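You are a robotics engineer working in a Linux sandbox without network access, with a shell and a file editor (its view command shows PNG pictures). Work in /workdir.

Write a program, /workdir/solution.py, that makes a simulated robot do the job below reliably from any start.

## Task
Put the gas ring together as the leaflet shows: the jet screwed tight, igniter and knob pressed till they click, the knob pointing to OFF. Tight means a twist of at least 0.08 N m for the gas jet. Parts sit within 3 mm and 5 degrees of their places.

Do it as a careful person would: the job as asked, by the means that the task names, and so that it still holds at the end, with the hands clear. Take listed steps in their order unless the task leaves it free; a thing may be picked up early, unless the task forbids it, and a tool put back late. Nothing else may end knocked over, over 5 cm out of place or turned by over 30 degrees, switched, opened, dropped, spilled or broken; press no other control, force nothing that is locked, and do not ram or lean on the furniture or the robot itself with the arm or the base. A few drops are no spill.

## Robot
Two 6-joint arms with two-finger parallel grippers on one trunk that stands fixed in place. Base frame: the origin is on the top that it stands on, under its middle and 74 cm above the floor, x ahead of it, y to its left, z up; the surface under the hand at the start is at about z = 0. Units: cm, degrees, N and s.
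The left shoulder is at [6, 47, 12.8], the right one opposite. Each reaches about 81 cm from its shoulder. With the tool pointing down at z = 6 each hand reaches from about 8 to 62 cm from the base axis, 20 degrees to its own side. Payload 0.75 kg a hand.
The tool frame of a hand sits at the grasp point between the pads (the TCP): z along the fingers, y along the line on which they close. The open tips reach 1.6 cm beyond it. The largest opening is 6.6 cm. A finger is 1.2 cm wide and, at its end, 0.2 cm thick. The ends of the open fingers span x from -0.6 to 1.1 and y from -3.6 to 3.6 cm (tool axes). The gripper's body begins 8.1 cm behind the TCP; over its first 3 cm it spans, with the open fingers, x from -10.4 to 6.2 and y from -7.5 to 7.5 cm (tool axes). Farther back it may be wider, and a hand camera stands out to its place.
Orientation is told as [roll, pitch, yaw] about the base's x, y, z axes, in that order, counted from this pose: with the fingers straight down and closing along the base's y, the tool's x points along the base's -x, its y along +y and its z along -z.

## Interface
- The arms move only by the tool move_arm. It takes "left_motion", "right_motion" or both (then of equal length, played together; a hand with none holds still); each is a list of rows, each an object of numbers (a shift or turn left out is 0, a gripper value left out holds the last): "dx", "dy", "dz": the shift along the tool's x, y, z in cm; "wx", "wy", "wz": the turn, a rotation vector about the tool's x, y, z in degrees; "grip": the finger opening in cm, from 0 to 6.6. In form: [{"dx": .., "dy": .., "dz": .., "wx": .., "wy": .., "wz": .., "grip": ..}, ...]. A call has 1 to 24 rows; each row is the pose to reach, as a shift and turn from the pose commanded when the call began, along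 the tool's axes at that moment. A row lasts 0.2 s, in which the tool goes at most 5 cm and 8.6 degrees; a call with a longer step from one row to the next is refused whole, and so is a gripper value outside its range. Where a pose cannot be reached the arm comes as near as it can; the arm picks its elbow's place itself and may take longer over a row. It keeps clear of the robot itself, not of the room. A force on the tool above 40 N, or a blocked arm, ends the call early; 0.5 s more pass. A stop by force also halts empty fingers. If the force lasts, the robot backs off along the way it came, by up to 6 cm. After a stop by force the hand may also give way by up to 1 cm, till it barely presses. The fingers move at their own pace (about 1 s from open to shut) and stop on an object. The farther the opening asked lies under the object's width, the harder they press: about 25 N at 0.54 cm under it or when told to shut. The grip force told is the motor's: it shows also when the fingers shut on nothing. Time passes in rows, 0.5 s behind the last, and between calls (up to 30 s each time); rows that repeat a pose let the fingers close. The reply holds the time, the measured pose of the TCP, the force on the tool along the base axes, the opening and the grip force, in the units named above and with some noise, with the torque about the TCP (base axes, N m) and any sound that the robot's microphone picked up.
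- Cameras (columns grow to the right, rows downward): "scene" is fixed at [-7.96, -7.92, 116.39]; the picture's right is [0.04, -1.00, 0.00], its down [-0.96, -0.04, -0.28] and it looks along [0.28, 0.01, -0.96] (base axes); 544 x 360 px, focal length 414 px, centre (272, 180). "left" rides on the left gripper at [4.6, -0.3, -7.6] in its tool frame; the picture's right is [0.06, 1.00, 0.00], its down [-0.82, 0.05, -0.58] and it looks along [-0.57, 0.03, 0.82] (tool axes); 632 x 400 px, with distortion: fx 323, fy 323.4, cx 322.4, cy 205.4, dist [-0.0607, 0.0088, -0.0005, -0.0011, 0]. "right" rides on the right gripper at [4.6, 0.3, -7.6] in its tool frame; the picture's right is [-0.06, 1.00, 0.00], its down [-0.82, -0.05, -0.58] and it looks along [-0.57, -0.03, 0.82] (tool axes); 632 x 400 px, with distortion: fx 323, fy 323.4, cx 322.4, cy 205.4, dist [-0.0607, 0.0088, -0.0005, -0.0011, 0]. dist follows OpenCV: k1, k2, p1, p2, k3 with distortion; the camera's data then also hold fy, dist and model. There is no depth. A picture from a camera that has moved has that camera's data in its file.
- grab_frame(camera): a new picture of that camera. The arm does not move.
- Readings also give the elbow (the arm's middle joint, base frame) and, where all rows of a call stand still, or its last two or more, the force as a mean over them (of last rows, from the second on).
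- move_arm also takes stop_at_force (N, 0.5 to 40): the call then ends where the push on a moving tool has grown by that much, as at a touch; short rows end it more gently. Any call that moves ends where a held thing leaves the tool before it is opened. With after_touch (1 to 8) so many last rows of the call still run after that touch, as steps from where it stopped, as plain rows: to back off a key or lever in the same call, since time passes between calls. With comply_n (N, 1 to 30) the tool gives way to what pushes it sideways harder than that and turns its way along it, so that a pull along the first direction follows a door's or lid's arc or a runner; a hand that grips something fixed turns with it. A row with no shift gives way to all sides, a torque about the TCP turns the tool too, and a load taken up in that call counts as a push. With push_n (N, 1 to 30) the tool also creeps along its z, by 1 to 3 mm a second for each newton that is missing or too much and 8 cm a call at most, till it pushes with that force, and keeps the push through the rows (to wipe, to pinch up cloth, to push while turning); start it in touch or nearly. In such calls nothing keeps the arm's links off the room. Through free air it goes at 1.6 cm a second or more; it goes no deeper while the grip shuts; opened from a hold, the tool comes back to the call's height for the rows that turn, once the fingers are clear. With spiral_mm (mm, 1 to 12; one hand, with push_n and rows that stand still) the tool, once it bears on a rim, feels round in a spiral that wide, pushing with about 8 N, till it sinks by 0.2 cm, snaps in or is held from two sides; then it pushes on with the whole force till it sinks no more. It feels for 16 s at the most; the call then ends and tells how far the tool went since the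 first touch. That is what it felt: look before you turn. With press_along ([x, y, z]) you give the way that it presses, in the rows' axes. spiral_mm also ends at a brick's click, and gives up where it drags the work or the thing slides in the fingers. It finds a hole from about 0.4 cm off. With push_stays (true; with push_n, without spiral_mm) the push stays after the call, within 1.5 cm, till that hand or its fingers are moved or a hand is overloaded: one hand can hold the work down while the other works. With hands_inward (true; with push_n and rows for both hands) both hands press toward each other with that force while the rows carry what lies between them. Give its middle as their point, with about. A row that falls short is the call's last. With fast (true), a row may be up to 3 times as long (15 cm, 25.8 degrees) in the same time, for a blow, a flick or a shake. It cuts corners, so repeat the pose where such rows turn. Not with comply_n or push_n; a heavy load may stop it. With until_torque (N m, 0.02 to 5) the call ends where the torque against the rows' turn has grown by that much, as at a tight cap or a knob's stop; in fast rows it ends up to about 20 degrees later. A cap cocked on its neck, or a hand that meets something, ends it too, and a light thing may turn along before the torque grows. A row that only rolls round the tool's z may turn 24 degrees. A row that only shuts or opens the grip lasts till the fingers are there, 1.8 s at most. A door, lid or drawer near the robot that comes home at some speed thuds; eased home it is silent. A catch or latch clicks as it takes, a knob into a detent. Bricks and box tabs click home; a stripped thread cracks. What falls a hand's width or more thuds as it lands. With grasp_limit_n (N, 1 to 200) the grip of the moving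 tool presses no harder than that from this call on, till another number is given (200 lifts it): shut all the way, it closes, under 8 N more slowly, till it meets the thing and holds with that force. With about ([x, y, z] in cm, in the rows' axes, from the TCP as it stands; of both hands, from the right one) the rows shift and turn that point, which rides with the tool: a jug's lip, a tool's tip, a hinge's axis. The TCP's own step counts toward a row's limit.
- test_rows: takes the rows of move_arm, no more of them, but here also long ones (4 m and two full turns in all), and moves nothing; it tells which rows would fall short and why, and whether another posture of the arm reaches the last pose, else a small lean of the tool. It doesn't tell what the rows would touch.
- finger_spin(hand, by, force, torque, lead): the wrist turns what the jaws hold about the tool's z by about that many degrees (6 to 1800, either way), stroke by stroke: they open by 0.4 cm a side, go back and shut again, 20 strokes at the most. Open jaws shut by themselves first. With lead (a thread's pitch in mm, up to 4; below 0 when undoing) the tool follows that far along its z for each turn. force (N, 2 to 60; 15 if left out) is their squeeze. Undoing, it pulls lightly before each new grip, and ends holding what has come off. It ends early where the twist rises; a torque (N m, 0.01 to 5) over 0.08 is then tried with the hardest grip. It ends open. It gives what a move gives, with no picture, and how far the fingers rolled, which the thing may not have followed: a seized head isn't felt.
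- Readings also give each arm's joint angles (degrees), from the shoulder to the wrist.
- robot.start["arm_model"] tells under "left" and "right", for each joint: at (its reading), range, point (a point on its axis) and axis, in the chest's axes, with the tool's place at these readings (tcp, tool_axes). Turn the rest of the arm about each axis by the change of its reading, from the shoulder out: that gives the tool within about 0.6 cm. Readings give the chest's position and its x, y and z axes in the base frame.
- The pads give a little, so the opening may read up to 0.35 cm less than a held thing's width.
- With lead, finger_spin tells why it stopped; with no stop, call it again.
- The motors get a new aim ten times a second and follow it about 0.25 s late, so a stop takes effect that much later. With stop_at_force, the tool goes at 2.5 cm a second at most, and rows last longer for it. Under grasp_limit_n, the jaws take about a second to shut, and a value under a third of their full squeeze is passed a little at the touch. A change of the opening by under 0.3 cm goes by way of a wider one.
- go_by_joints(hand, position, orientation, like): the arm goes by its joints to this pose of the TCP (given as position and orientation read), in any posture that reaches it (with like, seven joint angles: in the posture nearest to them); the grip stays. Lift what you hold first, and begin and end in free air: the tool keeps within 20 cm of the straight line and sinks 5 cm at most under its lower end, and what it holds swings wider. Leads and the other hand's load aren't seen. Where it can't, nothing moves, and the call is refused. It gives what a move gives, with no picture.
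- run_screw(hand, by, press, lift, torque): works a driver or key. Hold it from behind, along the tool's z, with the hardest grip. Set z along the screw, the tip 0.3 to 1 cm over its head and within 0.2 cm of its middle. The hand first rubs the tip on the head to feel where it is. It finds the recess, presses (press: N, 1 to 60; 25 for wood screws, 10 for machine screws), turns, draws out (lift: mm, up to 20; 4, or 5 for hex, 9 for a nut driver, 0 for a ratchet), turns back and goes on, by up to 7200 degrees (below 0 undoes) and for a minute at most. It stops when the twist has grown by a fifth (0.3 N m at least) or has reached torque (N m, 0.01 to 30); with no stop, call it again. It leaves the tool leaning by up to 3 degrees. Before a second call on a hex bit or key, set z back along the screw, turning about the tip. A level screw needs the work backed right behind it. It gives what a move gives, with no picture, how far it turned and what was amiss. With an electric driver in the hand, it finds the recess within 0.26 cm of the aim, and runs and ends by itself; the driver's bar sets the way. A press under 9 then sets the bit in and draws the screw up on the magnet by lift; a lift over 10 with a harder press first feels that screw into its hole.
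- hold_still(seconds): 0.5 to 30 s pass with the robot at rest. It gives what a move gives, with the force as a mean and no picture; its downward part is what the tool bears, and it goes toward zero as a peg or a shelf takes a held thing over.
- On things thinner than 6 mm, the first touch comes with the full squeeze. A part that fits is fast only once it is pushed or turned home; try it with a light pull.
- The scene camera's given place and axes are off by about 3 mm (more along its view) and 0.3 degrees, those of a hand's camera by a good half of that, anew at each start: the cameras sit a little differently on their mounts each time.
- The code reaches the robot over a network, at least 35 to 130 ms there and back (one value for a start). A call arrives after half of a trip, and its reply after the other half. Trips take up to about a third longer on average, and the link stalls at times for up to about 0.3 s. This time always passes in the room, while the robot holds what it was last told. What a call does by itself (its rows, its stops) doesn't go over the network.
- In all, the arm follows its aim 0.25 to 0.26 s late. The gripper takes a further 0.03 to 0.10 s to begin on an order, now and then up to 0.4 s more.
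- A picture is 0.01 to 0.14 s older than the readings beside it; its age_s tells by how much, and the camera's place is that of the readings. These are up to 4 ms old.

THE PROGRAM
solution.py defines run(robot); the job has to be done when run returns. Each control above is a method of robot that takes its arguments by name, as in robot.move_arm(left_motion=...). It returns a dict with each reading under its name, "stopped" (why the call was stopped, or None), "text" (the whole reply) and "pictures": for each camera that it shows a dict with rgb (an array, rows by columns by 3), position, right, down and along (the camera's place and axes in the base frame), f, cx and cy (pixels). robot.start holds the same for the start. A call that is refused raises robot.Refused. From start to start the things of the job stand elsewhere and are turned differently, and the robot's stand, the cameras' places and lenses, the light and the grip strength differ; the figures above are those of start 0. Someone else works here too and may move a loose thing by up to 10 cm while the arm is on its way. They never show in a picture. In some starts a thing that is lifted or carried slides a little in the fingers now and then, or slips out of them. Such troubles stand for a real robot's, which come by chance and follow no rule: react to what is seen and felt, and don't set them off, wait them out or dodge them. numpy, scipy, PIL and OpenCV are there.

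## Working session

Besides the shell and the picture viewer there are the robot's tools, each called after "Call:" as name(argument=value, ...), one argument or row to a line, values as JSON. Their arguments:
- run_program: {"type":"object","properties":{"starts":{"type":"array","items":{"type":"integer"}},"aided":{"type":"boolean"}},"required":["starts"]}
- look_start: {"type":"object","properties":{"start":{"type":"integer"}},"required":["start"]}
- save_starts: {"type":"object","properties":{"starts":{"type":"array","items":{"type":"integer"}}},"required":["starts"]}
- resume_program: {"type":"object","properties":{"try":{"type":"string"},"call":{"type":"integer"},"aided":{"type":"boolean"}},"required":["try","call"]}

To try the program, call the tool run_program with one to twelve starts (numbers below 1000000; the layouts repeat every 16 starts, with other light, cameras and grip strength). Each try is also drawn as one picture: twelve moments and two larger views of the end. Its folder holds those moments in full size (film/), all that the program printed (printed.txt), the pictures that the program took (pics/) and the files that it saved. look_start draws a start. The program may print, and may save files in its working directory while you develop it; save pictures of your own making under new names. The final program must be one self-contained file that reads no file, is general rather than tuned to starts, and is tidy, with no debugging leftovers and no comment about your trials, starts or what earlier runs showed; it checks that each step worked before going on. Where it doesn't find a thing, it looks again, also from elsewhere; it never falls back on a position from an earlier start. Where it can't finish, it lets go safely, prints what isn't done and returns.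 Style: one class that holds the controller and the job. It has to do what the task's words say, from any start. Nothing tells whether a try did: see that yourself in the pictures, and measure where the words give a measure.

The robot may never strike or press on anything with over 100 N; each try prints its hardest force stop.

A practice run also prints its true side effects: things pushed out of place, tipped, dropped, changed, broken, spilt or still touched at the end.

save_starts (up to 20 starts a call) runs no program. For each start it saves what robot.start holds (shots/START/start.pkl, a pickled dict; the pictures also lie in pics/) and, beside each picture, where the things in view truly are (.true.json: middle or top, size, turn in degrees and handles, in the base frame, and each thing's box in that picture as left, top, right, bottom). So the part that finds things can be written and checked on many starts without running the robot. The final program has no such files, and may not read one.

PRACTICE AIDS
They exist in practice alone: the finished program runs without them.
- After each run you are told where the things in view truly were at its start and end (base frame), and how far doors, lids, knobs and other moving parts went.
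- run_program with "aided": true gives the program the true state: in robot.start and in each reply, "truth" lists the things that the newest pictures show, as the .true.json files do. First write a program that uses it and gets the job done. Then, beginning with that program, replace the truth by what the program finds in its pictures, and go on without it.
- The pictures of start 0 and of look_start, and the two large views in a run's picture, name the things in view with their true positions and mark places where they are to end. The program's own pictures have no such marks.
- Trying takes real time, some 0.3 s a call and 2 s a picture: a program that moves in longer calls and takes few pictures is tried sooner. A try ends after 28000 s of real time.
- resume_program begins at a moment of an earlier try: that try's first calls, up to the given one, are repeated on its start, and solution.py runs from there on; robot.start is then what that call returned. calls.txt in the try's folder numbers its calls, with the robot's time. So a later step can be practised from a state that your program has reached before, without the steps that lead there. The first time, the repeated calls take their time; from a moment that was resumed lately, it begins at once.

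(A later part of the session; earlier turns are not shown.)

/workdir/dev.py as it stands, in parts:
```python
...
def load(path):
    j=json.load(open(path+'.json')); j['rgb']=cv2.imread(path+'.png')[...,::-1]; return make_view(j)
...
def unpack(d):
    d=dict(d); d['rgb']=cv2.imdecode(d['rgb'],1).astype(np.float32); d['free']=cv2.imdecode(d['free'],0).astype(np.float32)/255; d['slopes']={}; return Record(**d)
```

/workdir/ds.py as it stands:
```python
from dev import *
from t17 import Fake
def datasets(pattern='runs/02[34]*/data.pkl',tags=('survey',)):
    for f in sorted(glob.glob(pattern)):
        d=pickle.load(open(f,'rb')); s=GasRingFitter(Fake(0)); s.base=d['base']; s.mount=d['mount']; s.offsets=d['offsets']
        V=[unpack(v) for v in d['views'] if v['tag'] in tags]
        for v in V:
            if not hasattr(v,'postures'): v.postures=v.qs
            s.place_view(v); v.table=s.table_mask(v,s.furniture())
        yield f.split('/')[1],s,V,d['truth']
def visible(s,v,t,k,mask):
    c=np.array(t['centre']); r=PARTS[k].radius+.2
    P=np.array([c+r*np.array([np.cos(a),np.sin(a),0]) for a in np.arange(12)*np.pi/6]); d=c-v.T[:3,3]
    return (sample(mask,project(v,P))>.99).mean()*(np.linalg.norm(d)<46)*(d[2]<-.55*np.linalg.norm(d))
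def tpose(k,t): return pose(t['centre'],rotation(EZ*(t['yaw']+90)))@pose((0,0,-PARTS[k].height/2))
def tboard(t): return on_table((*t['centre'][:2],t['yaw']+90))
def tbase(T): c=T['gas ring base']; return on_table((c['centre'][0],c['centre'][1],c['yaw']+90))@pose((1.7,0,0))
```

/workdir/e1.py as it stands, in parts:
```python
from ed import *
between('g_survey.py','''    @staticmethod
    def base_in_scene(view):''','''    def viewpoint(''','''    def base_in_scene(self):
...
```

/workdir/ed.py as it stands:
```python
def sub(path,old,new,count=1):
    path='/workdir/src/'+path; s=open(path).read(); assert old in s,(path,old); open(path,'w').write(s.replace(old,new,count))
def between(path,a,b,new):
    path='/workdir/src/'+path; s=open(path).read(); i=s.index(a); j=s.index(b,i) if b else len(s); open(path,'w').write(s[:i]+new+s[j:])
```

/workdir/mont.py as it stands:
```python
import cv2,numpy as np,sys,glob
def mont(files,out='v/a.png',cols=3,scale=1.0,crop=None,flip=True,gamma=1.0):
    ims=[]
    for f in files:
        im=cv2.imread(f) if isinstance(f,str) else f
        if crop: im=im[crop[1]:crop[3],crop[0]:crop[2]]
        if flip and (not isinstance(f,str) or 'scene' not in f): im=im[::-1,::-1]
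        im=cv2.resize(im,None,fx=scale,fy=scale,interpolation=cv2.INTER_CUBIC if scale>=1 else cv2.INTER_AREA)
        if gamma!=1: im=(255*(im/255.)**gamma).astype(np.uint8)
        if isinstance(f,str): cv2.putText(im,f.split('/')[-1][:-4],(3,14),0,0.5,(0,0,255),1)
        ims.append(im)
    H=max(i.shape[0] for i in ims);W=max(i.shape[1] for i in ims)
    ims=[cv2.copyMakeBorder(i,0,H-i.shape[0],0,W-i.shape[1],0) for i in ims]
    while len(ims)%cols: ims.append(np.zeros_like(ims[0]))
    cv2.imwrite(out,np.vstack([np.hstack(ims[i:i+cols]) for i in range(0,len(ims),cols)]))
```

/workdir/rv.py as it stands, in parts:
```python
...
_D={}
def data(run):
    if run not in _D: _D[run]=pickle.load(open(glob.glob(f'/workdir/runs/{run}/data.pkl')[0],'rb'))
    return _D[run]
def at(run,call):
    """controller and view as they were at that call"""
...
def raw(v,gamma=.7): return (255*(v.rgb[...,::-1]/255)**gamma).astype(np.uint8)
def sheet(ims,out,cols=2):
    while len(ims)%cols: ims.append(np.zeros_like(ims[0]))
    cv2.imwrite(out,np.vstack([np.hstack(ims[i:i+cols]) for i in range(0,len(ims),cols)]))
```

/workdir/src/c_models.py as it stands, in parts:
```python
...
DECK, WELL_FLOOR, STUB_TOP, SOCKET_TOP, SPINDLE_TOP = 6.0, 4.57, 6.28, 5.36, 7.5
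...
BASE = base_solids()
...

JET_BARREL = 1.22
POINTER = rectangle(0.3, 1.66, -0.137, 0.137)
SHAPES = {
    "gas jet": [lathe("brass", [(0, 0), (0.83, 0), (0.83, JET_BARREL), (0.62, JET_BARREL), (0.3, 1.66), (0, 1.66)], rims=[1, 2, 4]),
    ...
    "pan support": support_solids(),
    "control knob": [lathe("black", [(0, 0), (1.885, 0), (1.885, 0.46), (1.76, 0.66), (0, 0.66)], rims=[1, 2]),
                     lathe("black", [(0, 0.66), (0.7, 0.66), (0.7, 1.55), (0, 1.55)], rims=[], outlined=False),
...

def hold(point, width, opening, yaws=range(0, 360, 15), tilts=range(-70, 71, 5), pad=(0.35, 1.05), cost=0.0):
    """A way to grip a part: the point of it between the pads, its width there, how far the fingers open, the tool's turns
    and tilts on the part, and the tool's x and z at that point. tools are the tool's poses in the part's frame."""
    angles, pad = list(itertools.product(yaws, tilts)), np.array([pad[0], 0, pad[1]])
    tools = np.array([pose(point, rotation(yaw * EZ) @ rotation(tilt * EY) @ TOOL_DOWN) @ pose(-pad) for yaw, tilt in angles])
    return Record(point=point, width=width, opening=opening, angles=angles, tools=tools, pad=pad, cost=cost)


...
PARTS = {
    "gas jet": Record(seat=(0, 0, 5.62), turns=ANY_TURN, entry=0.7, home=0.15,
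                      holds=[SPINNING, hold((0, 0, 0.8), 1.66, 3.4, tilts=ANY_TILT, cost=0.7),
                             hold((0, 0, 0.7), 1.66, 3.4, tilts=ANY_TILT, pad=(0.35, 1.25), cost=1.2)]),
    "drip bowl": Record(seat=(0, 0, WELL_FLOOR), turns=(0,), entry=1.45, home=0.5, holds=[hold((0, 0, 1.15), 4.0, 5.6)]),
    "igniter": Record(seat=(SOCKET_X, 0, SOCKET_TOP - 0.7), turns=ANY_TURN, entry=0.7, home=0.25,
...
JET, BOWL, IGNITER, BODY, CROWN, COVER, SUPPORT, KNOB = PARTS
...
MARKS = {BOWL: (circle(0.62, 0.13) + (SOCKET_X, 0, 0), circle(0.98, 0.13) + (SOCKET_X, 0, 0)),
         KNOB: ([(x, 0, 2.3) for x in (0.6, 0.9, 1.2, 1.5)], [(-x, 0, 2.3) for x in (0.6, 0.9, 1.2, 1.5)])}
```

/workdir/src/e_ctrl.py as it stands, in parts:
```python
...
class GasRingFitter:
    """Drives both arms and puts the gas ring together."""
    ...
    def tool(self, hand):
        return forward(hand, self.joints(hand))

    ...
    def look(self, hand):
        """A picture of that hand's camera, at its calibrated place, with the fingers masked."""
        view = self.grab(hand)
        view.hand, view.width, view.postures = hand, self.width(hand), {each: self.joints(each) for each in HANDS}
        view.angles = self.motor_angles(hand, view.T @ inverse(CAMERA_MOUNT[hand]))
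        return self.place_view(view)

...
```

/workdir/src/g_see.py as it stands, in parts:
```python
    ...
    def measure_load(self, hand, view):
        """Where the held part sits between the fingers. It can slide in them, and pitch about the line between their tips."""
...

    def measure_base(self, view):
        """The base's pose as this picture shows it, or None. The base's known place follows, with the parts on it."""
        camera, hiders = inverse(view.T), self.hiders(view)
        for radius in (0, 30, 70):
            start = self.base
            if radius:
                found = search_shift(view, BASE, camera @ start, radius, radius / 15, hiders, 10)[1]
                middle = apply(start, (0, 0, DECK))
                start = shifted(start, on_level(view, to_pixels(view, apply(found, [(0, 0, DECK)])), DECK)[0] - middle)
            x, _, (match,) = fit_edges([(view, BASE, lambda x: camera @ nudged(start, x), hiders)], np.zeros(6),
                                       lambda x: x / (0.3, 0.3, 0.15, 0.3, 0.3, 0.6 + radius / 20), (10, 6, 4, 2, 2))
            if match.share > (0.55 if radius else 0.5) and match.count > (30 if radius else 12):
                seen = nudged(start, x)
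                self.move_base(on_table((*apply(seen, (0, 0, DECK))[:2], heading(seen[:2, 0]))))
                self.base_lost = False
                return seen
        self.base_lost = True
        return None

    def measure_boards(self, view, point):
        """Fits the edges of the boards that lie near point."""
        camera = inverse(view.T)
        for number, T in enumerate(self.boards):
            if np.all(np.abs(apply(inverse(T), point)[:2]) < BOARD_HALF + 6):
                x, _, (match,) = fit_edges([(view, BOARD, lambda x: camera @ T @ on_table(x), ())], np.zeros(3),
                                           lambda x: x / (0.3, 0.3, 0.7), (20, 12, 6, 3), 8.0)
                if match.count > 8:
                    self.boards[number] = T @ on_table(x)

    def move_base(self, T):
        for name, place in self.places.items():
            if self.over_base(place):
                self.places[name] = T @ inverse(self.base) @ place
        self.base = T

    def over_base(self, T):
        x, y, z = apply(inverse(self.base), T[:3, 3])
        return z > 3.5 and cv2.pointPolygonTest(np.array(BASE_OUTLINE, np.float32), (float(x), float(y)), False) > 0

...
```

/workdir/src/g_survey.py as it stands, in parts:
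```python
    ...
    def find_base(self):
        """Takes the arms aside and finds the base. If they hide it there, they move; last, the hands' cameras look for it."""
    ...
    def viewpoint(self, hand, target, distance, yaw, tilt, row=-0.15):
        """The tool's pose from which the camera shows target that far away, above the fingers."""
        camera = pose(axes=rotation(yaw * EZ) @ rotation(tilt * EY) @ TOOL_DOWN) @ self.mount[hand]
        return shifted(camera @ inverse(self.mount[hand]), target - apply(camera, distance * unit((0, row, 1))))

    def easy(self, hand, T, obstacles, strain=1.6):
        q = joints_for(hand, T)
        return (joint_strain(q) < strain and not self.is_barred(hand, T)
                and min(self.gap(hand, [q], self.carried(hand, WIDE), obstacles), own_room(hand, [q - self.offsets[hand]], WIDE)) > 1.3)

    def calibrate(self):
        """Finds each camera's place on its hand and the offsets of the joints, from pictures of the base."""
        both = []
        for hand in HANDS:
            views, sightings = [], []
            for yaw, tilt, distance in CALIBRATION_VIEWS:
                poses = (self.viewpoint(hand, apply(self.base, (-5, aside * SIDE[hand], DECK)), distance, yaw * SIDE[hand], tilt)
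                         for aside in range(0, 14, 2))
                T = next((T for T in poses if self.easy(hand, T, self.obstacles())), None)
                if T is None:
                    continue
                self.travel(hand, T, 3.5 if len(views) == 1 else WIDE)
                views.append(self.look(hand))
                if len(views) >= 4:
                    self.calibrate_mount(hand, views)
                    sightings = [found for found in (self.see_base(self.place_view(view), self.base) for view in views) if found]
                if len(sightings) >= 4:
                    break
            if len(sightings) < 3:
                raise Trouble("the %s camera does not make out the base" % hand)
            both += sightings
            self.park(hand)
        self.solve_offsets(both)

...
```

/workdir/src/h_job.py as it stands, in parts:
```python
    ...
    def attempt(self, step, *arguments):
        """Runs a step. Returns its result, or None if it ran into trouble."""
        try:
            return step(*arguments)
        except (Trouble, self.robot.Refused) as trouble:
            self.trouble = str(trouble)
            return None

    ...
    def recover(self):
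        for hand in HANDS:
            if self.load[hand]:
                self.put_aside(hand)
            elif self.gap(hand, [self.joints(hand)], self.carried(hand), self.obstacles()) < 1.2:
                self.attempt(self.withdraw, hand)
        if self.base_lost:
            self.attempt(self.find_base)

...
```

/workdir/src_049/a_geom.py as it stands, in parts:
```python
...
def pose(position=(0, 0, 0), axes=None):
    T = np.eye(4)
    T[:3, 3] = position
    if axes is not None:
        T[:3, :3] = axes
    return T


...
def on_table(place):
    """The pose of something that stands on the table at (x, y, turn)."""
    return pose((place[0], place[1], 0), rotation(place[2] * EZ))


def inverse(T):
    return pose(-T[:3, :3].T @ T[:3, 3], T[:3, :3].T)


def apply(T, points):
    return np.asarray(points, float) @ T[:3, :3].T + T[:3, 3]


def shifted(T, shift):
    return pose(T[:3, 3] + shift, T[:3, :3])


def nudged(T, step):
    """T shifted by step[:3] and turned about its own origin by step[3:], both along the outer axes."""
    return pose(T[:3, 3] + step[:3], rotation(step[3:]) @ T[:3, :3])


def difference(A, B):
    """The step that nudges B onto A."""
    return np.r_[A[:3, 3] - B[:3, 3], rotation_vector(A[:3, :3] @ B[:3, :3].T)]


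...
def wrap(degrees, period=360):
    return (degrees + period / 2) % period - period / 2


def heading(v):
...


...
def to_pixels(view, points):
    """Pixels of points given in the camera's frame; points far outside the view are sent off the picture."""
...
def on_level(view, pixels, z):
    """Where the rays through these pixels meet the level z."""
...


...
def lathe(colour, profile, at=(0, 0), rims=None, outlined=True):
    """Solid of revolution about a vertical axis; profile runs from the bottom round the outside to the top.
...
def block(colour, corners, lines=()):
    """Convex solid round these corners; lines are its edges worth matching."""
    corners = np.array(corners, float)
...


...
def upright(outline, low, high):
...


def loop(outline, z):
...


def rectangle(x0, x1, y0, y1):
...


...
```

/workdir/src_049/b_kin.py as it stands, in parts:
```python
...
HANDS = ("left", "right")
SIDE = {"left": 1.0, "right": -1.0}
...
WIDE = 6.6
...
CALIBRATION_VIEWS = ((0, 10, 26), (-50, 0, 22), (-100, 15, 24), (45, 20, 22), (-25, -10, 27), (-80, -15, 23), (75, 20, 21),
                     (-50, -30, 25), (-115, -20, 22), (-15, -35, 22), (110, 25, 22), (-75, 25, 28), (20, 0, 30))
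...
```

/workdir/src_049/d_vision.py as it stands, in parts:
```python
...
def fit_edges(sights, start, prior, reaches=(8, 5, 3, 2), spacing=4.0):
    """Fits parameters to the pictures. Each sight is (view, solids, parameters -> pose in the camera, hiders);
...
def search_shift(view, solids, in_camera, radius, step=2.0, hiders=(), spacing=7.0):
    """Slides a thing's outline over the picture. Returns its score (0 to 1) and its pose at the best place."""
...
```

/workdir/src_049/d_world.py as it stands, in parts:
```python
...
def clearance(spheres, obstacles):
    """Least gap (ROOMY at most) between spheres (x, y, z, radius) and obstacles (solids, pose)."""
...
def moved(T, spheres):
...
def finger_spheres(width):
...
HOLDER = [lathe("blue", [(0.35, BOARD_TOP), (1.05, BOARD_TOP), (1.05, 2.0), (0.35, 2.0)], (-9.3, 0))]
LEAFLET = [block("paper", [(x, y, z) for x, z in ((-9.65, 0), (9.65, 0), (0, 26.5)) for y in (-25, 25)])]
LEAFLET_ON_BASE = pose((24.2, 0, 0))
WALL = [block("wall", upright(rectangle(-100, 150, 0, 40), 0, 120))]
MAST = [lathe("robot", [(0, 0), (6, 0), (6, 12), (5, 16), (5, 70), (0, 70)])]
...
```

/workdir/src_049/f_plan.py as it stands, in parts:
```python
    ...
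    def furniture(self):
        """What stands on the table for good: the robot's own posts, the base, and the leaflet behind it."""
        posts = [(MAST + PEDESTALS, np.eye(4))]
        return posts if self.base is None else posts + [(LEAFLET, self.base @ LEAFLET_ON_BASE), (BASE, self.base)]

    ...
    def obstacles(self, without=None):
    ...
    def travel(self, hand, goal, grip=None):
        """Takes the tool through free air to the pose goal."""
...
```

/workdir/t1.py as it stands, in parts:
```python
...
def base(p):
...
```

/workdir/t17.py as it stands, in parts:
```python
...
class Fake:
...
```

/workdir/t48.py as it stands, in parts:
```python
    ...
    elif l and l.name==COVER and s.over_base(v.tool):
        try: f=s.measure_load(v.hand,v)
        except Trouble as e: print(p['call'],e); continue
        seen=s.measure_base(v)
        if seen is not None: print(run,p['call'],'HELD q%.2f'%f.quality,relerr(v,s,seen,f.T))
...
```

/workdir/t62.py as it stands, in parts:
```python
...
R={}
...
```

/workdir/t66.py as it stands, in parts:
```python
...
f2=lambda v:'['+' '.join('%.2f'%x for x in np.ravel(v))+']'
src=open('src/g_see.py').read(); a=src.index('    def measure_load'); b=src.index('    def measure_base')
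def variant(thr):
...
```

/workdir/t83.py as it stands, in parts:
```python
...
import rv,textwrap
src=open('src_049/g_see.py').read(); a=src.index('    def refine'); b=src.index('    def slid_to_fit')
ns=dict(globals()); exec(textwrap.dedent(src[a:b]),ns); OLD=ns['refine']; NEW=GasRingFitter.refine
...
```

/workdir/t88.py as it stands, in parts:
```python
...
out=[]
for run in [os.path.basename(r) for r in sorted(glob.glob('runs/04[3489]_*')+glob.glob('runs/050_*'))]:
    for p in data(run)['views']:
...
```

```bash
cd /workdir && python - <<'E'
from ed import *
sub('c_models.py','''JET_BARREL = 1.22
POINTER = rectangle(0.3, 1.66, -0.137, 0.137)
''','''def knob_solids():
    wall = [(1.77, 0.365), (1.65, 0.485), (-1.65, 0.485), (-1.77, 0.365), (-1.77, -0.365), (-1.65, -0.485), (1.65, -0.485), (1.77, -0.365)]
    top, pointer = rectangle(-1.65, 1.65, -0.365, 0.365), rectangle(0.295, 1.645, -0.134, 0.134)
    return [lathe("black", [(0, 0), (1.894, 0), (1.894, 0.435), (1.76, 0.66), (0, 0.66)], rims=[1, 2]),
            lathe("black", [(0, 0.66), (0.7, 0.66), (0.7, 1.55), (0, 1.55)], rims=[], outlined=False),
            block("black", upright(wall, 0.66, 2.22) + upright(top, 2.22, 2.4),
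                  loop(wall, 2.22) + loop(top, 2.4) + [((*corner, 0.66), (*corner, 2.22)) for corner in wall]),
            block("white", upright(pointer, 2.4, 2.402), loop(pointer, 2.402))]


JET_BARREL = 1.22
''')
s=open('src/c_models.py').read(); a=s.index('    "control knob": [lathe('); b=s.index('\n\n\ndef hold(')
s=s[:a]+'    "control knob": knob_solids()}'+s[b:]
s=s.replace("KNOB: ([(x, 0, 2.3) for x in (0.6, 0.9, 1.2, 1.5)], [(-x, 0, 2.3) for","KNOB: ([(x, 0, 2.4) for x in (0.6, 0.9, 1.2, 1.5)], [(-x, 0, 2.4) for")
open('src/c_models.py','w').write(s)
sub('d_world.py','''LEAFLET = [block("paper", [(x, y, z) for x, z in ((-9.65, 0), (9.65, 0), (0, 26.5)) for y in (-25, 25)])]
LEAFLET_ON_BASE = pose((24.2, 0, 0))
''','''# In the base's frame: the leaflet that stands behind it, and the gas inlet on its back.
BEHIND = [block("paper", [(x, y, z) for x, z in ((14.55, 0), (33.85, 0), (24.2, 26.5)) for y in (-25, 25)]),
          block("brass", upright(rectangle(10.5, 12.8, -8.3, -6.1), 1.9, 4.1))]
''')
sub('f_plan.py','(LEAFLET, self.base @ LEAFLET_ON_BASE)','(BEHIND, self.base)')
E
grep -n LEAFLET src/*.py; cat > t91.py <<'E'
# chain of in-hand knob fits: pitch and hole position in the tool's frame
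from rv import *
K=pickle.load(open('knob.pkl','rb')); line=''
for i,o in enumerate(K):
    if o['kind']!='held' or int(o['run'][9:])%2!=int(sys.argv[1]): continue
    v=unpack(o['view']); st=pickle.loads(v.state)
    if K[i-1]['kind']!='held':
        if line: print(line,flush=True)
        s=GasRingFitter(Fake(0)); s.mount=o['mount']; s.offsets=o['offsets']; l=st['load'][v.hand]; n=0
        s.load[v.hand]=Record(name=KNOB,in_tool=l[1],hold=Record(pad=l[2],width=l[3])); it0=l[1]; line=o['run'][:3]+o['run'][8:]+' '
    n+=1
    if n>4: continue
    s.base=st['base']; s.places=st['places']; s.boards=st['boards']
    f=s.measure_load(v.hand,v); d=difference(s.load[v.hand].in_tool,it0)
    old=pickle.loads(K[i+1]['view']['state'])['load'][v.hand] if i+1<len(K) and K[i+1]['kind']=='held' else None
    line+='| q%.2f p%4.1f x%5.2f '%(f.quality,d[4],d[0])+('(%4.1f %5.2f)'%tuple(difference(old[1],it0)[[4,0]]) if old else '')
print(line)
E
(python t91.py 0 > /tmp/a0.txt 2>&1 & python t91.py 1 > /tmp/a1.txt 2>&1; wait); cat /tmp/a0.txt /tmp/a1.txt | cut -c1-110 | grep -v "^04[34]"
```

```text
Traceback (most recent call last):
  File "/workdir/t91.py", line 14, in <module>
    f=s.measure_load(v.hand,v); d=difference(s.load[v.hand].in_tool,it0)
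  File "/tmp/_all_1000.py", line 1513, in measure_load
    raise Trouble("the %s does not show between the fingers" % load.name)
dev.Trouble: the control knob does not show between the fingers
Traceback (most recent call last):
  File "/workdir/t91.py", line 14, in <module>
    f=s.measure_load(v.hand,v); d=difference(s.load[v.hand].in_tool,it0)
  File "/tmp/_all_1000.py", line 1513, in measure_load
    raise Trouble("the %s does not show between the fingers" % load.name)
dev.Trouble: the control knob does not show between the fingers
```

```bash
cd /workdir && python - <<'E'
s=open('t91.py').read()
s=s.replace("    f=s.measure_load(v.hand,v); d=","    try: f=s.measure_load(v.hand,v)\n    except Trouble: line+='| LOST'; continue\n    d=")
open('t91.py','w').write(s)
E
(python t91.py 0 > /tmp/a0.txt 2>&1 & python t91.py 1 > /tmp/a1.txt 2>&1; wait); cat /tmp/a0.txt /tmp/a1.txt | cut -c1-110 | grep -v "^043"
```

```text
044t216 | q0.71 p-0.5 x 0.18 ( 0.5  0.21)| q0.73 p-0.5 x 0.18 ( 0.0  0.21)| q0.76 p-0.5 x 0.18 ( 0.0  0.21)| q
044t218 | q0.78 p-1.4 x 0.06 (-0.4  0.09)| q0.83 p-1.8 x 0.07 
044t218 | q0.73 p-0.2 x-0.08 (-1.4 -0.06)| q0.78 p-0.3 x-0.08 (-0.4 -0.05)| q0.79 p-0.4 x-0.08 | LOST
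044t220 | q0.75 p-1.8 x-0.05 (-3.2 -0.04)| q0.76 p-1.5 x-0.02 (-1.5  0.00)| q0.77 p-1.5 x-0.03 | LOST
044t222 | q0.80 p-0.3 x-0.12 
044t222 | q0.81 p-0.9 x-0.07 (-1.9 -0.06)| q0.80 p-0.9 x-0.08 (-2.0 -0.07)| q0.80 p-1.0 x-0.09 | LOST
048t224 | q0.77 p-0.0 x-0.01 
048t224 | q0.68 p-0.3 x 0.07 (-3.1  0.07)| q0.67 p-0.5 x 0.07 (-4.0  0.05)| q0.68 p-0.9 x 0.06 | LOST
048t232 | q0.71 p-1.5 x 0.07 (-0.6  0.11)| q0.76 p-1.6 x 0.09 (-0.5  0.11)| q0.75 p-1.8 x 0.08 | LOST
049t240 | q0.80 p 0.1 x-0.05 (-0.1 -0.02)| q0.80 p 0.1 x-0.06 ( 0.0 -0.04)| q0.80 p 0.1 x-0.06 | LOST
049t246 | q0.79 p-0.4 x 0.03 (-0.0  0.05)| q0.80 p-0.5 x 0.03 ( 0.0  0.05)| q0.81 p-0.4 x 0.03 | LOST
049t252 | q0.75 p-1.1 x 0.10 (-5.9  0.11)| q0.79 p-0.9 x 0.14 (-5.6  0.14)| q0.76 p-0.9 x 0.14 (-5.5  0.14)| q
050t256 | q0.80 p 0.2 x-0.04 (-0.1 -0.02)| q0.77 p 0.3 x-0.06 ( 0.2 -0.03)| q0.80 p 0.3 x-0.06 ( 0.0 -0.03)| q
050t256 | q0.75 p-0.8 x-0.01 ( 0.1  0.02)| q0.75 p-0.8 x-0.00 (-0.1  0.02)| q0.76 p-0.8 x-0.01 | LOST
050t258 | q0.73 p-0.1 x 0.20 (-3.7  0.21)| q0.80 p 0.4 x 0.22 (-1.0  0.25)| q0.78 p 0.2 x 0.22 | LOST
050t260 | q0.79 p-1.0 x-0.12 (-2.0 -0.10)| q0.81 p-0.8 x-0.11 (-2.1 -0.09)| q0.80 p-0.8 x-0.10 | LOST
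050t262 | q0.81 p-0.7 x 0.04 (-0.1  0.05)| q0.79 p-0.7 x 0.03 (-0.0  0.04)| q0.81 p-0.7 x 0.03 | q0.23 p-2.7 x
044t217 | q0.78 p-0.4 x 0.01 ( 0.1  0.03)| q0.80 p-0.3 x 0.00 ( 0.3  0.02)| q0.80 p-0.2 x 0.01 | q0.22 p-3.1 x
044t219 | q0.79 p 0.7 x-0.02 ( 1.6 -0.01)| q0.77 p 0.8 x-0.02 (-0.4 -0.01)| q0.76 p 1.0 x-0.02 | LOST
044t223 | q0.71 p-0.4 x 0.08 (-1.5  0.09)| q0.78 p-0.2 x 0.09 (-1.3  0.10)| q0.78 p-0.1 x 0.09 | LOST
048t221 | q0.72 p-1.4 x-0.10 (-0.9 -0.07)| q0.77 p-1.6 x-0.07 (-0.4 -0.05)| q0.76 p-1.7 x-0.08 | LOST
048t225 | q0.79 p 0.6 x 0.05 ( 0.3  0.06)| q0.74 p 0.7 x 0.04 
048t225 | q0.71 p-0.3 x 0.03 (-0.2  0.05)| q0.65 p-0.1 x 0.05 (-0.8  0.06)| q0.68 p-0.9 x 0.04 (-1.3  0.06)| q
048t231 | q0.72 p-0.4 x 0.08 (-0.6  0.11)| q0.68 p-0.3 x 0.08 ( 0.3  0.11)| q0.72 p-1.1 x 0.07 | LOST
048t237 | q0.72 p-1.4 x-0.13 (-1.6 -0.08)| q0.77 p-1.8 x-0.08 (-0.8 -0.05)| q0.79 p-1.8 x-0.09 | LOST
049t227 | q0.70 p-0.5 x-0.07 (-1.6 -0.07)| q0.70 p-1.0 x-0.07 (-0.9 -0.05)| q0.71 p-1.0 x-0.08 | LOST
049t239 | q0.72 p-1.0 x-0.14 (-2.1 -0.12)| q0.76 p-1.1 x-0.13 (-0.2 -0.10)| q0.77 p-1.2 x-0.14 | LOST
049t241 | q0.76 p 0.7 x 0.07 ( 0.0  0.09)| q0.78 p 0.7 x 0.07 
049t241 | q0.73 p 1.4 x-0.02 (-0.4 -0.02)| q0.64 p 1.6 x-0.01 (-1.6 -0.03)| q0.69 p 1.4 x-0.01 | LOST
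049t243 | q0.70 p-0.6 x 0.16 (-1.4  0.16)| q0.68 p-1.0 x 0.16 (-0.0  0.19)| q0.72 p-1.2 x 0.16 | LOST
049t255 | q0.71 p-0.4 x 0.04 (-1.7  0.05)| q0.78 p-0.5 x 0.05 ( 0.5  0.07)| q0.78 p-0.3 x 0.04 | LOST
050t257 | q0.77 p 0.4 x 0.00 (-0.2  0.02)| q0.75 p 0.5 x 0.00 
050t257 | q0.69 p-0.7 x 0.15 (-1.1  0.16)| q0.61 p-1.0 x 0.14 (-1.7  0.16)| q0.66 p-0.9 x 0.14 | LOST
050t259 | q0.70 p-1.0 x-0.04 (-1.4 -0.03)| q0.69 p-1.9 x-0.04 ( 0.3  0.00)| q0.70 p-1.9 x-0.04 | LOST
050t261 | q0.74 p-1.2 x 0.30 (-0.4  0.30)| q0.72 p-1.2 x 0.32 (-5.4  0.32)| q0.71 p-1.2 x 0.32 (-6.6  0.31)| q
050t261 | q0.74 p-1.4 x 0.14 (-0.4  0.17)| q0.72 p-1.5 x 0.14 (-6.5  0.16)| q0.66 p-1.1 x 0.15 
050t261 | q0.75 p-1.3 x 0.04 (-5.6  0.04)| q0.71 p-1.3 x 0.04 (-7.6  0.05)| q0.72 p-1.2 x 0.05 
050t261 | q0.76 p-1.8 x-0.04 (-0.6 -0.03)| q0.74 p-1.8 x-0.03 (-0.8 -0.00)| q0.72 p-1.8 x-0.05 
050t261 | q0.75 p-1.7 x 0.08 (-6.9  0.10)| q0.72 p-1.3 x 0.11 (-5.9  0.12)| q0.68 p-1.7 x 0.08 | LOST
```

```bash
cd /workdir; cat > t92.py <<'E'
from rv import *
import dev
ims=[]
for c in (530,559,592,620):
    s,v=at('050_start261',c); s.measure_load(v.hand,v)
    camera,hiders=inverse(v.T),s.hiders(v)
    for radius in (0,30,70):
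        start=s.base
        if radius:
            sc,found=search_shift(v,BASE,camera@start,radius,radius/15,hiders,10); middle=apply(start,(0,0,DECK))
            start=shifted(start,on_level(v,to_pixels(v,apply(found,[(0,0,DECK)])),DECK)[0]-middle)
        for reaches,sp in (((10,6,4,2,2),0.6+radius/20),((20,14,10,6,4,2,2),0.6+radius/20)):
            x,_,(m,)=fit_edges([(v,BASE,lambda x:camera@nudged(start,x),hiders)],np.zeros(6),lambda x:x/(.3,.3,.15,.3,.3,sp),reaches)
            print(c,radius,len(reaches),difference(start,s.base)[:2],difference(nudged(start,x),s.base),'%.2f'%m.share,m.count)
E
python t92.py
```

```text
530 0 5 [0. 0.] [-0.09  0.1   0.07 -0.04  0.06 -0.99] 0.48 31
530 0 7 [0. 0.] [-0.22  0.24 -0.12 -0.2  -0.16 -1.25] 0.87 59
530 30 5 [-18.32  -0.34] [-18.22  -0.2   -0.02  -0.    -0.    -0.25] 0.05 10
530 30 7 [-18.32  -0.34] [-18.24   0.47  -0.14   0.01   0.01   0.25] 0.11 20
530 70 5 [-18.32  -0.34] [-18.2   -0.14  -0.    -0.     0.03  -0.5 ] 0.04 8
530 70 7 [-18.32  -0.34] [-18.25   0.47  -0.13   0.01   0.01   0.26] 0.11 20
559 0 5 [0. 0.] [-0.09  0.3  -0.01 -0.15 -0.07 -0.48] 0.44 31
559 0 7 [0. 0.] [-0.2   0.22 -0.1  -0.2  -0.16 -1.27] 0.83 59
559 30 5 [-17.26  -0.03] [-17.15   0.1    0.06  -0.03  -0.02  -1.23] 0.10 18
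559 30 7 [-17.26  -0.03] [-16.88   0.42  -0.01  -0.05   0.31   0.3 ] 0.26 41
559 70 5 [-17.26  -0.03] [-17.17   0.1    0.05  -0.02  -0.    -1.23] 0.09 16
559 70 7 [-17.26  -0.03] [-16.88   0.42  -0.01  -0.05   0.31   0.3 ] 0.26 41
592 0 5 [0. 0.] [-0.06  0.12  0.03 -0.03  0.04 -1.  ] 0.43 27
592 0 7 [0. 0.] [-0.22  0.27 -0.17 -0.17 -0.17 -1.26] 0.78 53
592 30 5 [-17.86  -0.48] [-17.86  -0.33  -0.    -0.    -0.04  -0.96] 0.05 10
592 30 7 [-17.86  -0.48] [-17.52  -0.2   -0.23   0.02  -0.18  -3.11] 0.09 15
592 70 5 [-17.86  -0.48] [-17.86  -0.34  -0.02  -0.     0.01  -1.01] 0.05 9
592 70 7 [-17.86  -0.48] [-17.51  -0.21  -0.23   0.03  -0.18  -3.19] 0.07 12
620 0 5 [0. 0.] [-0.06  0.34 -0.12 -0.13 -0.17 -0.54] 0.71 44
620 0 7 [0. 0.] [-0.17  0.19 -0.13 -0.07 -0.16 -1.3 ] 0.85 50
620 30 5 [-17.11  -0.37] [-17.07  -0.38   0.02  -0.03  -0.01  -1.45] 0.09 15
620 30 7 [-17.11  -0.37] [-16.82   0.45  -0.04  -0.03   0.35   0.02] 0.24 35
620 70 5 [-17.11  -0.37] [-17.06  -0.37   0.02  -0.05  -0.06  -1.48] 0.09 15
620 70 7 [-17.11  -0.37] [-16.82   0.45  -0.04  -0.04   0.35   0.02] 0.24 35
```

```bash
cd /workdir && python - <<'E'
from ed import *
s=open('src/g_see.py').read(); a=s.index('    def measure_base'); b=s.index('    def measure_boards')
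s=s[:a]+'''    def measure_base(self, view):
        """The base's pose as this picture shows it, or None. The base's known place follows, with the parts on it."""
        camera, hiders, best = inverse(view.T), self.hiders(view), Record(T=None, merit=0.5)
        for radius, wider in ((0, ()), (0, (20, 14)), (30, ()), (70, (14,))):
            start = self.base
            if radius:
                found = search_shift(view, BASE, camera @ start, radius, radius / 15, hiders, 10)[1]
                middle = on_level(view, view.lens[None, :2, 2], DECK)
                start = shifted(start, (on_level(view, to_pixels(view, apply(found @ inverse(start), middle)), DECK) - middle)[0])
            x, _, (match,) = fit_edges([(view, BASE, lambda x: camera @ nudged(start, x), hiders)], np.zeros(6),
                                       lambda x: x / (0.3, 0.3, 0.15, 0.3, 0.3, 0.6 + radius / 20), (*wider, 10, 6, 4, 2, 2))
            doubt = 0.05 if radius or wider else 0
            if match.count > (30 if doubt else 12) and match.share - doubt > best.merit:
                best = Record(T=nudged(start, x), merit=match.share - doubt)
            if best.merit > 0.75:
                break
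        self.base_lost = best.T is None
        if not self.base_lost:
            self.move_base(on_table((*apply(best.T, (0, 0, DECK))[:2], heading(best.T[:2, 0]))))
        return best.T

'''+s[b:]
open('src/g_see.py','w').write(s)
E
cat > t93.py <<'E'
# measure_base regression, old vs new, also with a displaced prior
from rv import *
import rv,textwrap
src=open('src_049/g_see.py').read(); a=src.index('    def measure_base'); b=src.index('    def measure_boards')
ns=dict(globals()); exec(textwrap.dedent(src[a:b]),ns); OLD=ns['measure_base']; NEW=GasRingFitter.measure_base
f2=lambda v:'['+' '.join('%.2f'%x for x in np.ravel(v))+']'
rng=np.random.default_rng(0); R={}
for run in [os.path.basename(r) for r in sorted(glob.glob('runs/050_*')+glob.glob('runs/049_start24*'))][int(sys.argv[1])::2]:
    for p in data(run)['views']:
        st=pickle.loads(p['state']); l=st['load'].get(p['hand'])
        if not l: continue
        s,v=at(run,p['call']); T=v.tool@l[1]
        if not s.over_base(T): continue
        b0,pl=s.base,dict(s.places); res=[]
        for F in (OLD,NEW):
            s.base,s.places=b0,dict(pl); res.append(F(s,v))
        if (res[0] is None)!=(res[1] is None) or res[0] is not None and np.linalg.norm(difference(*res)[:3])>.03:
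            print(run,p['call'],l[0],[None if r is None else f2(difference(r,b0)) for r in res],flush=True)
        if res[1] is None or rng.random()>.4: continue
        a=rng.uniform(0,6.3); d=rng.uniform(.3,1.2); row=[]; off=on_table((d*np.cos(a),d*np.sin(a),rng.normal(0,1.5)))
        for F in (OLD,NEW):
            s.base,s.places=b0,dict(pl); s.move_base(b0@off); r=F(s,v)
            e=None if r is None else np.linalg.norm((apply(r,PARTS[l[0]].seat)-apply(res[1],PARTS[l[0]].seat))[:2])
            row+=[r is None, e is not None and e>.15]
        R.setdefault(l[0],[]).append(row)
    rv._D.clear()
for k,r in R.items(): print(k,len(r),'none,wrong old/new',np.sum(r,0))
E
(python t93.py 0 > /tmp/a0.txt 2>&1 & python t93.py 1 > /tmp/a1.txt 2>&1; wait); cat /tmp/a0.txt /tmp/a1.txt | cut -c1-160
```

```text
049_start243 303 igniter ['[0.15 -0.17 0.05 0.01 -0.06 0.57]', '[0.07 -0.35 -0.18 -0.32 0.07 -0.14]']
gas jet 8 none,wrong old/new [1 0 0 1]
burner body 4 none,wrong old/new [2 0 2 0]
flame crown 7 none,wrong old/new [0 2 0 0]
burner cover 3 none,wrong old/new [0 0 0 0]
pan support 7 none,wrong old/new [2 1 2 1]
control knob 10 none,wrong old/new [5 1 4 0]
drip bowl 6 none,wrong old/new [4 2 4 1]
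igniter 5 none,wrong old/new [2 1 2 0]
050_start261 530 control knob [None, '[-0.22 0.24 -0.12 -0.20 -0.16 -1.25]']
050_start261 559 control knob [None, '[-0.20 0.22 -0.10 -0.20 -0.16 -1.27]']
050_start261 592 control knob [None, '[-0.22 0.27 -0.17 -0.15 -0.15 -1.29]']
050_start261 620 control knob ['[-0.06 0.34 -0.12 -0.13 -0.17 -0.54]', '[-0.17 0.19 -0.13 -0.07 -0.16 -1.30]']
gas jet 9 none,wrong old/new [3 0 1 1]
igniter 4 none,wrong old/new [0 0 0 0]
burner body 5 none,wrong old/new [1 1 1 1]
flame crown 4 none,wrong old/new [0 0 0 0]
burner cover 6 none,wrong old/new [0 2 0 0]
pan support 6 none,wrong old/new [1 1 0 0]
control knob 4 none,wrong old/new [3 0 1 0]
drip bowl 7 none,wrong old/new [4 3 1 4]
```

```bash
cd /workdir && python - <<'E'
from ed import *
sub('g_survey.py','''    def calibrate(self):
        """Finds each camera's place on its hand and the offsets of the joints, from pictures of the base."""
        both = []
        for hand in HANDS:
            views, sightings = [], []
            for yaw, tilt, distance in CALIBRATION_VIEWS:
                poses = (self.viewpoint(hand, apply(self.base, (-5, aside * SIDE[hand], DECK)), distance, yaw * SIDE[hand], tilt)
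                         for aside in range(0, 14, 2))
                T = next((T for T in poses if self.easy(hand, T, self.obstacles())), None)
                if T is None:
                    continue
                self.travel''','''    def base_viewpoints(self, hand):
        """Yields poses of the tool from which its camera shows much of the base."""
        for yaw, tilt, distance in CALIBRATION_VIEWS:
            poses = (self.viewpoint(hand, apply(self.base, (-5, aside * SIDE[hand], DECK)), distance, yaw * SIDE[hand], tilt)
                     for aside in range(0, 14, 2))
            yield from itertools.islice((T for T in poses if self.easy(hand, T, self.obstacles())), 1)

    def find_base_again(self):
        """Finds the base, which may have been pushed, and measures its place from near by."""
        self.find_base()
        for hand in HANDS:
            for T in itertools.islice(self.base_viewpoints(hand), 2):
                self.travel(hand, T, WIDE)
                if self.measure_base(self.look(hand)) is not None:
                    return

    def calibrate(self):
        """Finds each camera's place on its hand and the offsets of the joints, from pictures of the base."""
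        both = []
        for hand in HANDS:
            views, sightings = [], []
            for T in self.base_viewpoints(hand):
                self.travel''')
sub('h_job.py','self.attempt(self.find_base)','self.attempt(self.find_base_again)')
E
grep -n "CALIBRATION_VIEWS =" -A2 src/*.py; awk '/CHECKPOINT.*flame crown/{f=1} /CHECKPOINT.*cover/{f=0} f' runs/050_start257/log.txt | cut -c1-130 | tail -16; awk '/CHECKPOINT.*igniter/{f=1} /CHECKPOINT.*body/{f=0} f' runs/050_start259/log.txt | cut -c1-130 | grep -v "  base"; awk '/CHECKPOINT.*knob/{f=1} f' runs/050_start256/log.txt | cut -c1-130 | sed -n 14,26p
```

```text
src/b_kin.py:12:CALIBRATION_VIEWS = ((0, 10, 26), (-50, 0, 22), (-100, 15, 24), (45, 20, 22), (-25, -10, 27), (-80, -15, 23), (75, 20, 21),
src/b_kin.py-13-                     (-50, -30, 25), (-115, -20, 22), (-15, -35, 22), (110, 25, 22), (-75, 25, 28), (20, 0, 30))
src/b_kin.py-14-UPPER_ARM, FOREARM, HAND_LENGTH = np.array([6.0, 0.0, 30.0]), 30.0, 19.97
      SEEN [0.04 0.02 1.06] y14.9 t0.6 
  lined up [0.01 0.01 1.06 -0.15 0.59 -0.09] #316 F[1.60 2.20 -2.00] w5.95
  lowered 0.38 [0.03 0.01 0.38 0.26 0.15 -0.09] #318 F[1.80 3.00 1.10] w5.95 
    #319 t=538.1 ['the right tool went since the first touch: [-0.19, 0.12, 0.01]']
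  SPIRAL [-0.18 0.17 -0.32 0.51 -1.84 -2.23] #319 F[4.20 -3.50 8.30] w5.91 
  load q0.70 s0.79 [-0.01 -0.00 0.00 0.18 2.42 0.00]  #320 F[4.20 -3.50 8.30] w5.91
     base [-0.01 0.04 0.01 0.01 0.10 0.07]
      SEEN [-0.08 0.17 0.04] y12.6 t1.1 
  press_home True #320 F[4.20 -3.50 8.30] w5.91
    #322 t=542.4 ['heard: pop']
     base [-0.02 -0.02 0.02 0.03 0.16 -0.03]
INSPECT flame crown #324 q0.24 SEEN [-0.08 0.17 0.05] y12.6 t1.1  True
!! TROUBLE in try_part #324 the flame crown does not show where it was put
     base [0.03 -0.03 -0.06 -0.05 -0.27 -0.14]
INSPECT flame crown #328 q0.79 SEEN [0.00 -0.09 0.04] y12.6 t0.3  True
located flame crown #328 [31.58 -6.15 7.47] 
CHECKPOINT 250 igniter t=390 real=605
  examine failed igniter #256 2 [45.83 14.92 0.32] 
located igniter #261 [48.70 14.66 0.48] 
approach igniter left tilt -90 cost 4.7 pad [0.35 1.4 ] goal [24.00 5.11 6.49] T90 real=664
  down q0.79  miss [-0.06 -0.02 0.01 0.08 0.21 0.22] #269 F[-3.30 1.50 4.10] w1.97
  load q0.58 s0.69 [-0.01 0.01 -0.14 -0.00 1.96 -1.11]  #272 F[0.20 0.20 -2.40] w0.87
  load q0.64 s0.74 [-0.00 -0.01 0.05 0.02 -0.22 0.79]  #274 F[2.20 -3.70 -0.50] w0.86
  lowered 0.66 [0.17 -0.10 0.65 -0.19 -0.14 0.13] #277 F[1.20 -3.00 5.70] w0.86 
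INSPECT igniter #284 q0.63 SEEN [-8.06 4.53 0.29] y-150.5 t90.2  False
located igniter #284 [24.26 4.98 6.64] 
approach igniter right tilt 45 cost 5.5 pad [0.35 1.42] goal [32.90 -1.37 4.66] T0 real=724
  down q0.64  miss [-0.01 -0.04 -0.09 0.10 -0.18 0.18] #292 F[-0.80 -2.30 4.90] w2.78
  load q0.60 s0.72 [-0.03 -0.01 0.02 0.23 0.02 0.23]  #295 F[0.10 0.10 -1.80] w0.85
  load q0.64 s0.79 [0.01 0.02 -0.00 0.42 -0.81 0.42]  #298 F[2.50 1.50 -1.50] w0.84
      SEEN [-0.07 0.15 2.97] y75.3 t1.6 
  load q0.70 s0.84 [0.00 0.01 -0.01 -0.09 -0.12 -0.10]  #302 F[2.70 3.10 -1.40] w0.84
      SEEN [-0.03 -0.01 1.17] y74.9 t0.3 
  lined up [-0.05 -0.01 1.17 0.01 0.31 -0.13] #302 F[2.70 3.10 -1.40] w0.84
    #304 t=494.4 ['heard: snap']
  lowered 0.25 [-0.01 -0.08 0.26 0.44 0.25 -0.34] #305 F[-0.50 -3.60 7.00] w0.81 
  press_home True #305 F[-0.50 -3.60 7.00] w0.81
INSPECT igniter #309 q0.73 SEEN [0.04 -0.14 0.41] y74.6 t1.9  False
INSPECT igniter #313 q0.76 SEEN [-0.10 -0.01 0.18] y74.7 t0.9  True
located igniter #313 [32.88 -1.52 4.84] 
     base [0.00 0.01 -0.13 -0.01 -0.07 -0.02]
      SEEN [0.20 0.08 1.83] y0.4 t0.4 
  lined up [-0.01 -0.05 1.79 -0.57 0.42 0.15] #495 F[0.20 0.40 0.10] w1.27
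    #500 t=703.1 ['heard: snap']
  lowered 0.12 [0.04 -0.03 0.14 -0.16 -1.24 -0.02] #500 F[-0.60 -1.50 2.70] w1.27 
  press_home True #500 F[-0.60 -1.50 2.70] w1.27
    #501 t=703.9 ['heard: pop']
     base [-0.04 -0.04 -0.13 -0.09 -0.01 -0.06]
INSPECT control knob #504 q0.85 SEEN [-0.01 0.05 0.28] y-4.6 t0.3  False
     base [0.08 -0.03 0.02 0.07 -0.05 -0.03]
INSPECT control knob #509 q0.46 SEEN [-0.02 0.10 0.25] y-5.6 t1.0  False
     base [0.00 -0.01 0.00 0.05 -0.05 0.00]
INSPECT control knob #509 q0.45 SEEN [-0.01 0.10 0.25] y-5.7 t1.0  False
```

```bash
cd /workdir && for f in runs/0[345]*/log.txt; do awk -v f=${f:5:13} '/CHECKPOINT/{c=$3" "$4} /heard/{ s=$0; sub(/.*heard/,"",s); s=substr(s,1,25); if (s !~ /snap/ || c !~ /igniter|knob/) print f,c,$1,s,"<<",substr(prev,1,60)} {prev=$0}' $f; done | cut -c1-170 | head -70
```

```text
032_start33/l igniter t=350 #247 : pop'] <<   press_home True #245 F[-0.90 4.90 9.00] w0.86
032_start7/lo control knob #476 : thud', 'stopped in row  <<   load q0.65 s0.73 [-0.01 0.00 -0.05 -0.15 -0.36 0.62] err[-
033_start5/lo flame crown #292 : thud', 'stopped in row  <<   load q0.78 s0.86 [0.05 0.00 -0.00 0.07 -0.10 -0.06] err[0.
034_start15/l burner cover #325 : thud'] <<   load q0.92 s0.97 [0.00 -0.01 0.04 0.03 -0.05 0.05] err[0.0
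048_start224/ control knob #464 : thud', 'stopped in row  <<   load q0.73 s0.90 [0.02 0.00 0.03 0.64 -0.38 -2.37]  #462 F
050_start256/ control knob #501 : pop'] <<   press_home True #500 F[-0.60 -1.50 2.70] w1.27
050_start257/ flame crown #322 : pop'] <<   press_home True #320 F[4.20 -3.50 8.30] w5.91
050_start258/ burner cover #308 : thud', 'stopped in row  <<   load q0.93 s0.99 [0.04 -0.00 0.00 -0.01 -0.31 -0.00]  #307
050_start259/ drip bowl #200 : thud', 'stopped in row  <<   load q0.45 s0.53 [0.04 0.02 -0.01 0.66 -0.79 -0.09]  #199 
050_start259/ burner body #329 : thud', 'stopped in row  <<   load q0.66 s0.85 [0.02 -0.01 0.03 -0.19 -0.80 0.04]  #328 
050_start261/ burner cover #355 : thud', 'stopped in row  <<   load q0.87 s0.99 [-0.02 0.00 0.06 -0.04 -0.21 0.01]  #354 
```

```bash
cd /workdir && grep -A8 -B6 "pop" runs/032_start33/log.txt | cut -c1-170; grep -n "^ *32[0-3]\b" runs/050_start257/calls.txt | cut -c1-220; grep -n "^ *\(499\|50[0-3]\)\b" runs/050_start256/calls.txt | cut -c1-220; grep -c "snap" runs/050_start25[67]/log.txt; grep "snap\|pop" runs/050_start25[67]/log.txt | cut -c1-150
```

```text
     base [0.00 0.02 0.03 0.01 -0.00 0.01]
      SEEN [-0.08 -0.03 1.30] y105.0 t0.6 TRUE [-0.21 -0.10 1.36] y6.0 t0
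  lined up [-0.10 0.19 0.72 0.60 0.52 -0.29] #242 F[-0.10 2.20 1.20] w0.86
  lowered 0.07 [0.09 -0.04 0.07 0.00 -0.27 -0.21] #244 F[0.20 1.00 1.40] w0.86 TRUE [-0.01 -0.10 0.16] y6.0 t1
    #245 t=400.7 ['heard: snap']
  press_home True #245 F[-0.90 4.90 9.00] w0.86
    #247 t=402.8 ['heard: pop']
     base [0.03 -0.04 0.01 -0.06 -0.15 0.01]
INSPECT igniter #249 q0.80 SEEN [0.04 -0.07 0.15] y105.1 t0.7 TRUE [-0.01 0.00 0.16] y6.0 t0 True
CHECKPOINT 249 burner body t=404 real=538
located burner body #254 [12.97 -23.78 0.95] err[-0.13 -0.09 -0.06] T0/0
approach burner body right tilt 0 cost 0.0 pad [0.35 1.05] goal [31.52 -6.03 4.57] T0 real=549
  down q0.65 err[-0.14 -0.02 -0.06] T0/0 miss [-0.06 0.01 -0.08 -0.18 0.18 -0.10] #261 F[-0.10 -0.40 -0.10] w6.59
  load q0.65 s0.88 [0.01 0.00 0.01 -0.19 -0.92 -0.01] err[-0.11 -0.05 -0.05] T1/0 #264 F[0.50 0.00 -2.90] w5.83
  load q0.66 s0.88 [0.03 -0.00 -0.02 -0.16 -0.33 -0.01] err[-0.16 0.02 -0.10] T1/1 #266 F[-2.60 -3.80 -2.40] w5.83
320:320 538.2 s grab_frame
321:321 541.0 s move_arm
322:322 542.4 s move_arm
323:323 543.3 s go_by_joints
499:499 702.2 s move_arm
500:500 703.1 s move_arm
501:501 703.9 s move_arm
502:502 704.9 s move_arm
503:503 706.3 s move_arm
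runs/050_start256/log.txt:3
runs/050_start257/log.txt:2
runs/050_start256/log.txt:    #268 t=422.4 ['heard: snap']
runs/050_start256/log.txt:    #500 t=703.1 ['heard: snap']
runs/050_start256/log.txt:    #501 t=703.9 ['heard: pop']
runs/050_start256/log.txt:    #528 t=738.4 ['heard: snap']
runs/050_start257/log.txt:    #244 t=427.9 ['heard: snap']
runs/050_start257/log.txt:    #322 t=542.4 ['heard: pop']
runs/050_start257/log.txt:    #495 t=788.2 ['heard: snap']
```

```bash
cd /workdir; cat > t94.py <<'E'
from rv import *
import rv
ims=[]
for c in (316,320,324):
    s,v=at('050_start257',c); ims.append(raw(v))
    for w in (v.width,6.6): print(c,'finger clearance to igniter',round(clearance(moved(v.tool,finger_spheres(w)),[(PARTS[IGNITER].solids,s.places[IGNITER])]),2), 'closing dir',heading((inverse(s.base)@v.tool)[:2,1]).round())
sheet(ims,'v/a.png',3)
for run in [os.path.basename(r) for r in sorted(glob.glob('runs/050_*')+glob.glob('runs/049_*'))]:
    out={}
    for p in data(run)['views']:
        l=pickle.loads(p['state'])['load'].get(p['hand'])
        if l and l[0] in (BODY,CROWN,COVER,SUPPORT):
            s,v=at(run,p['call'])
            if s.over_base(v.tool@l[1]): out[l[0]]='%.1f/%.0f'%(clearance(moved(v.tool,finger_spheres(min(l[3]+.8,6.6))),[(PARTS[IGNITER].solids,s.places[IGNITER])]),wrap(heading((inverse(s.base)@v.tool)[:2,1]),180))
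    print(run,out.values()); rv._D.clear()
E
python t94.py
```

```text
Traceback (most recent call last):
  File "/workdir/t94.py", line 6, in <module>
    for w in (v.width,6.6): print(c,'finger clearance to igniter',round(clearance(moved(v.tool,finger_spheres(w)),[(PARTS[IGNITER].solids,s.places[IGNITER])]),2), 'closing dir',heading((inverse(s.base)@v.tool)[:2,1]).round())
                                                                                                                                                                                 ^^^^^^^^^^^^^^^^^^^^^^^^^^^^^^^^^^^^^^^^^^^^^
AttributeError: 'float' object has no attribute 'round'
```

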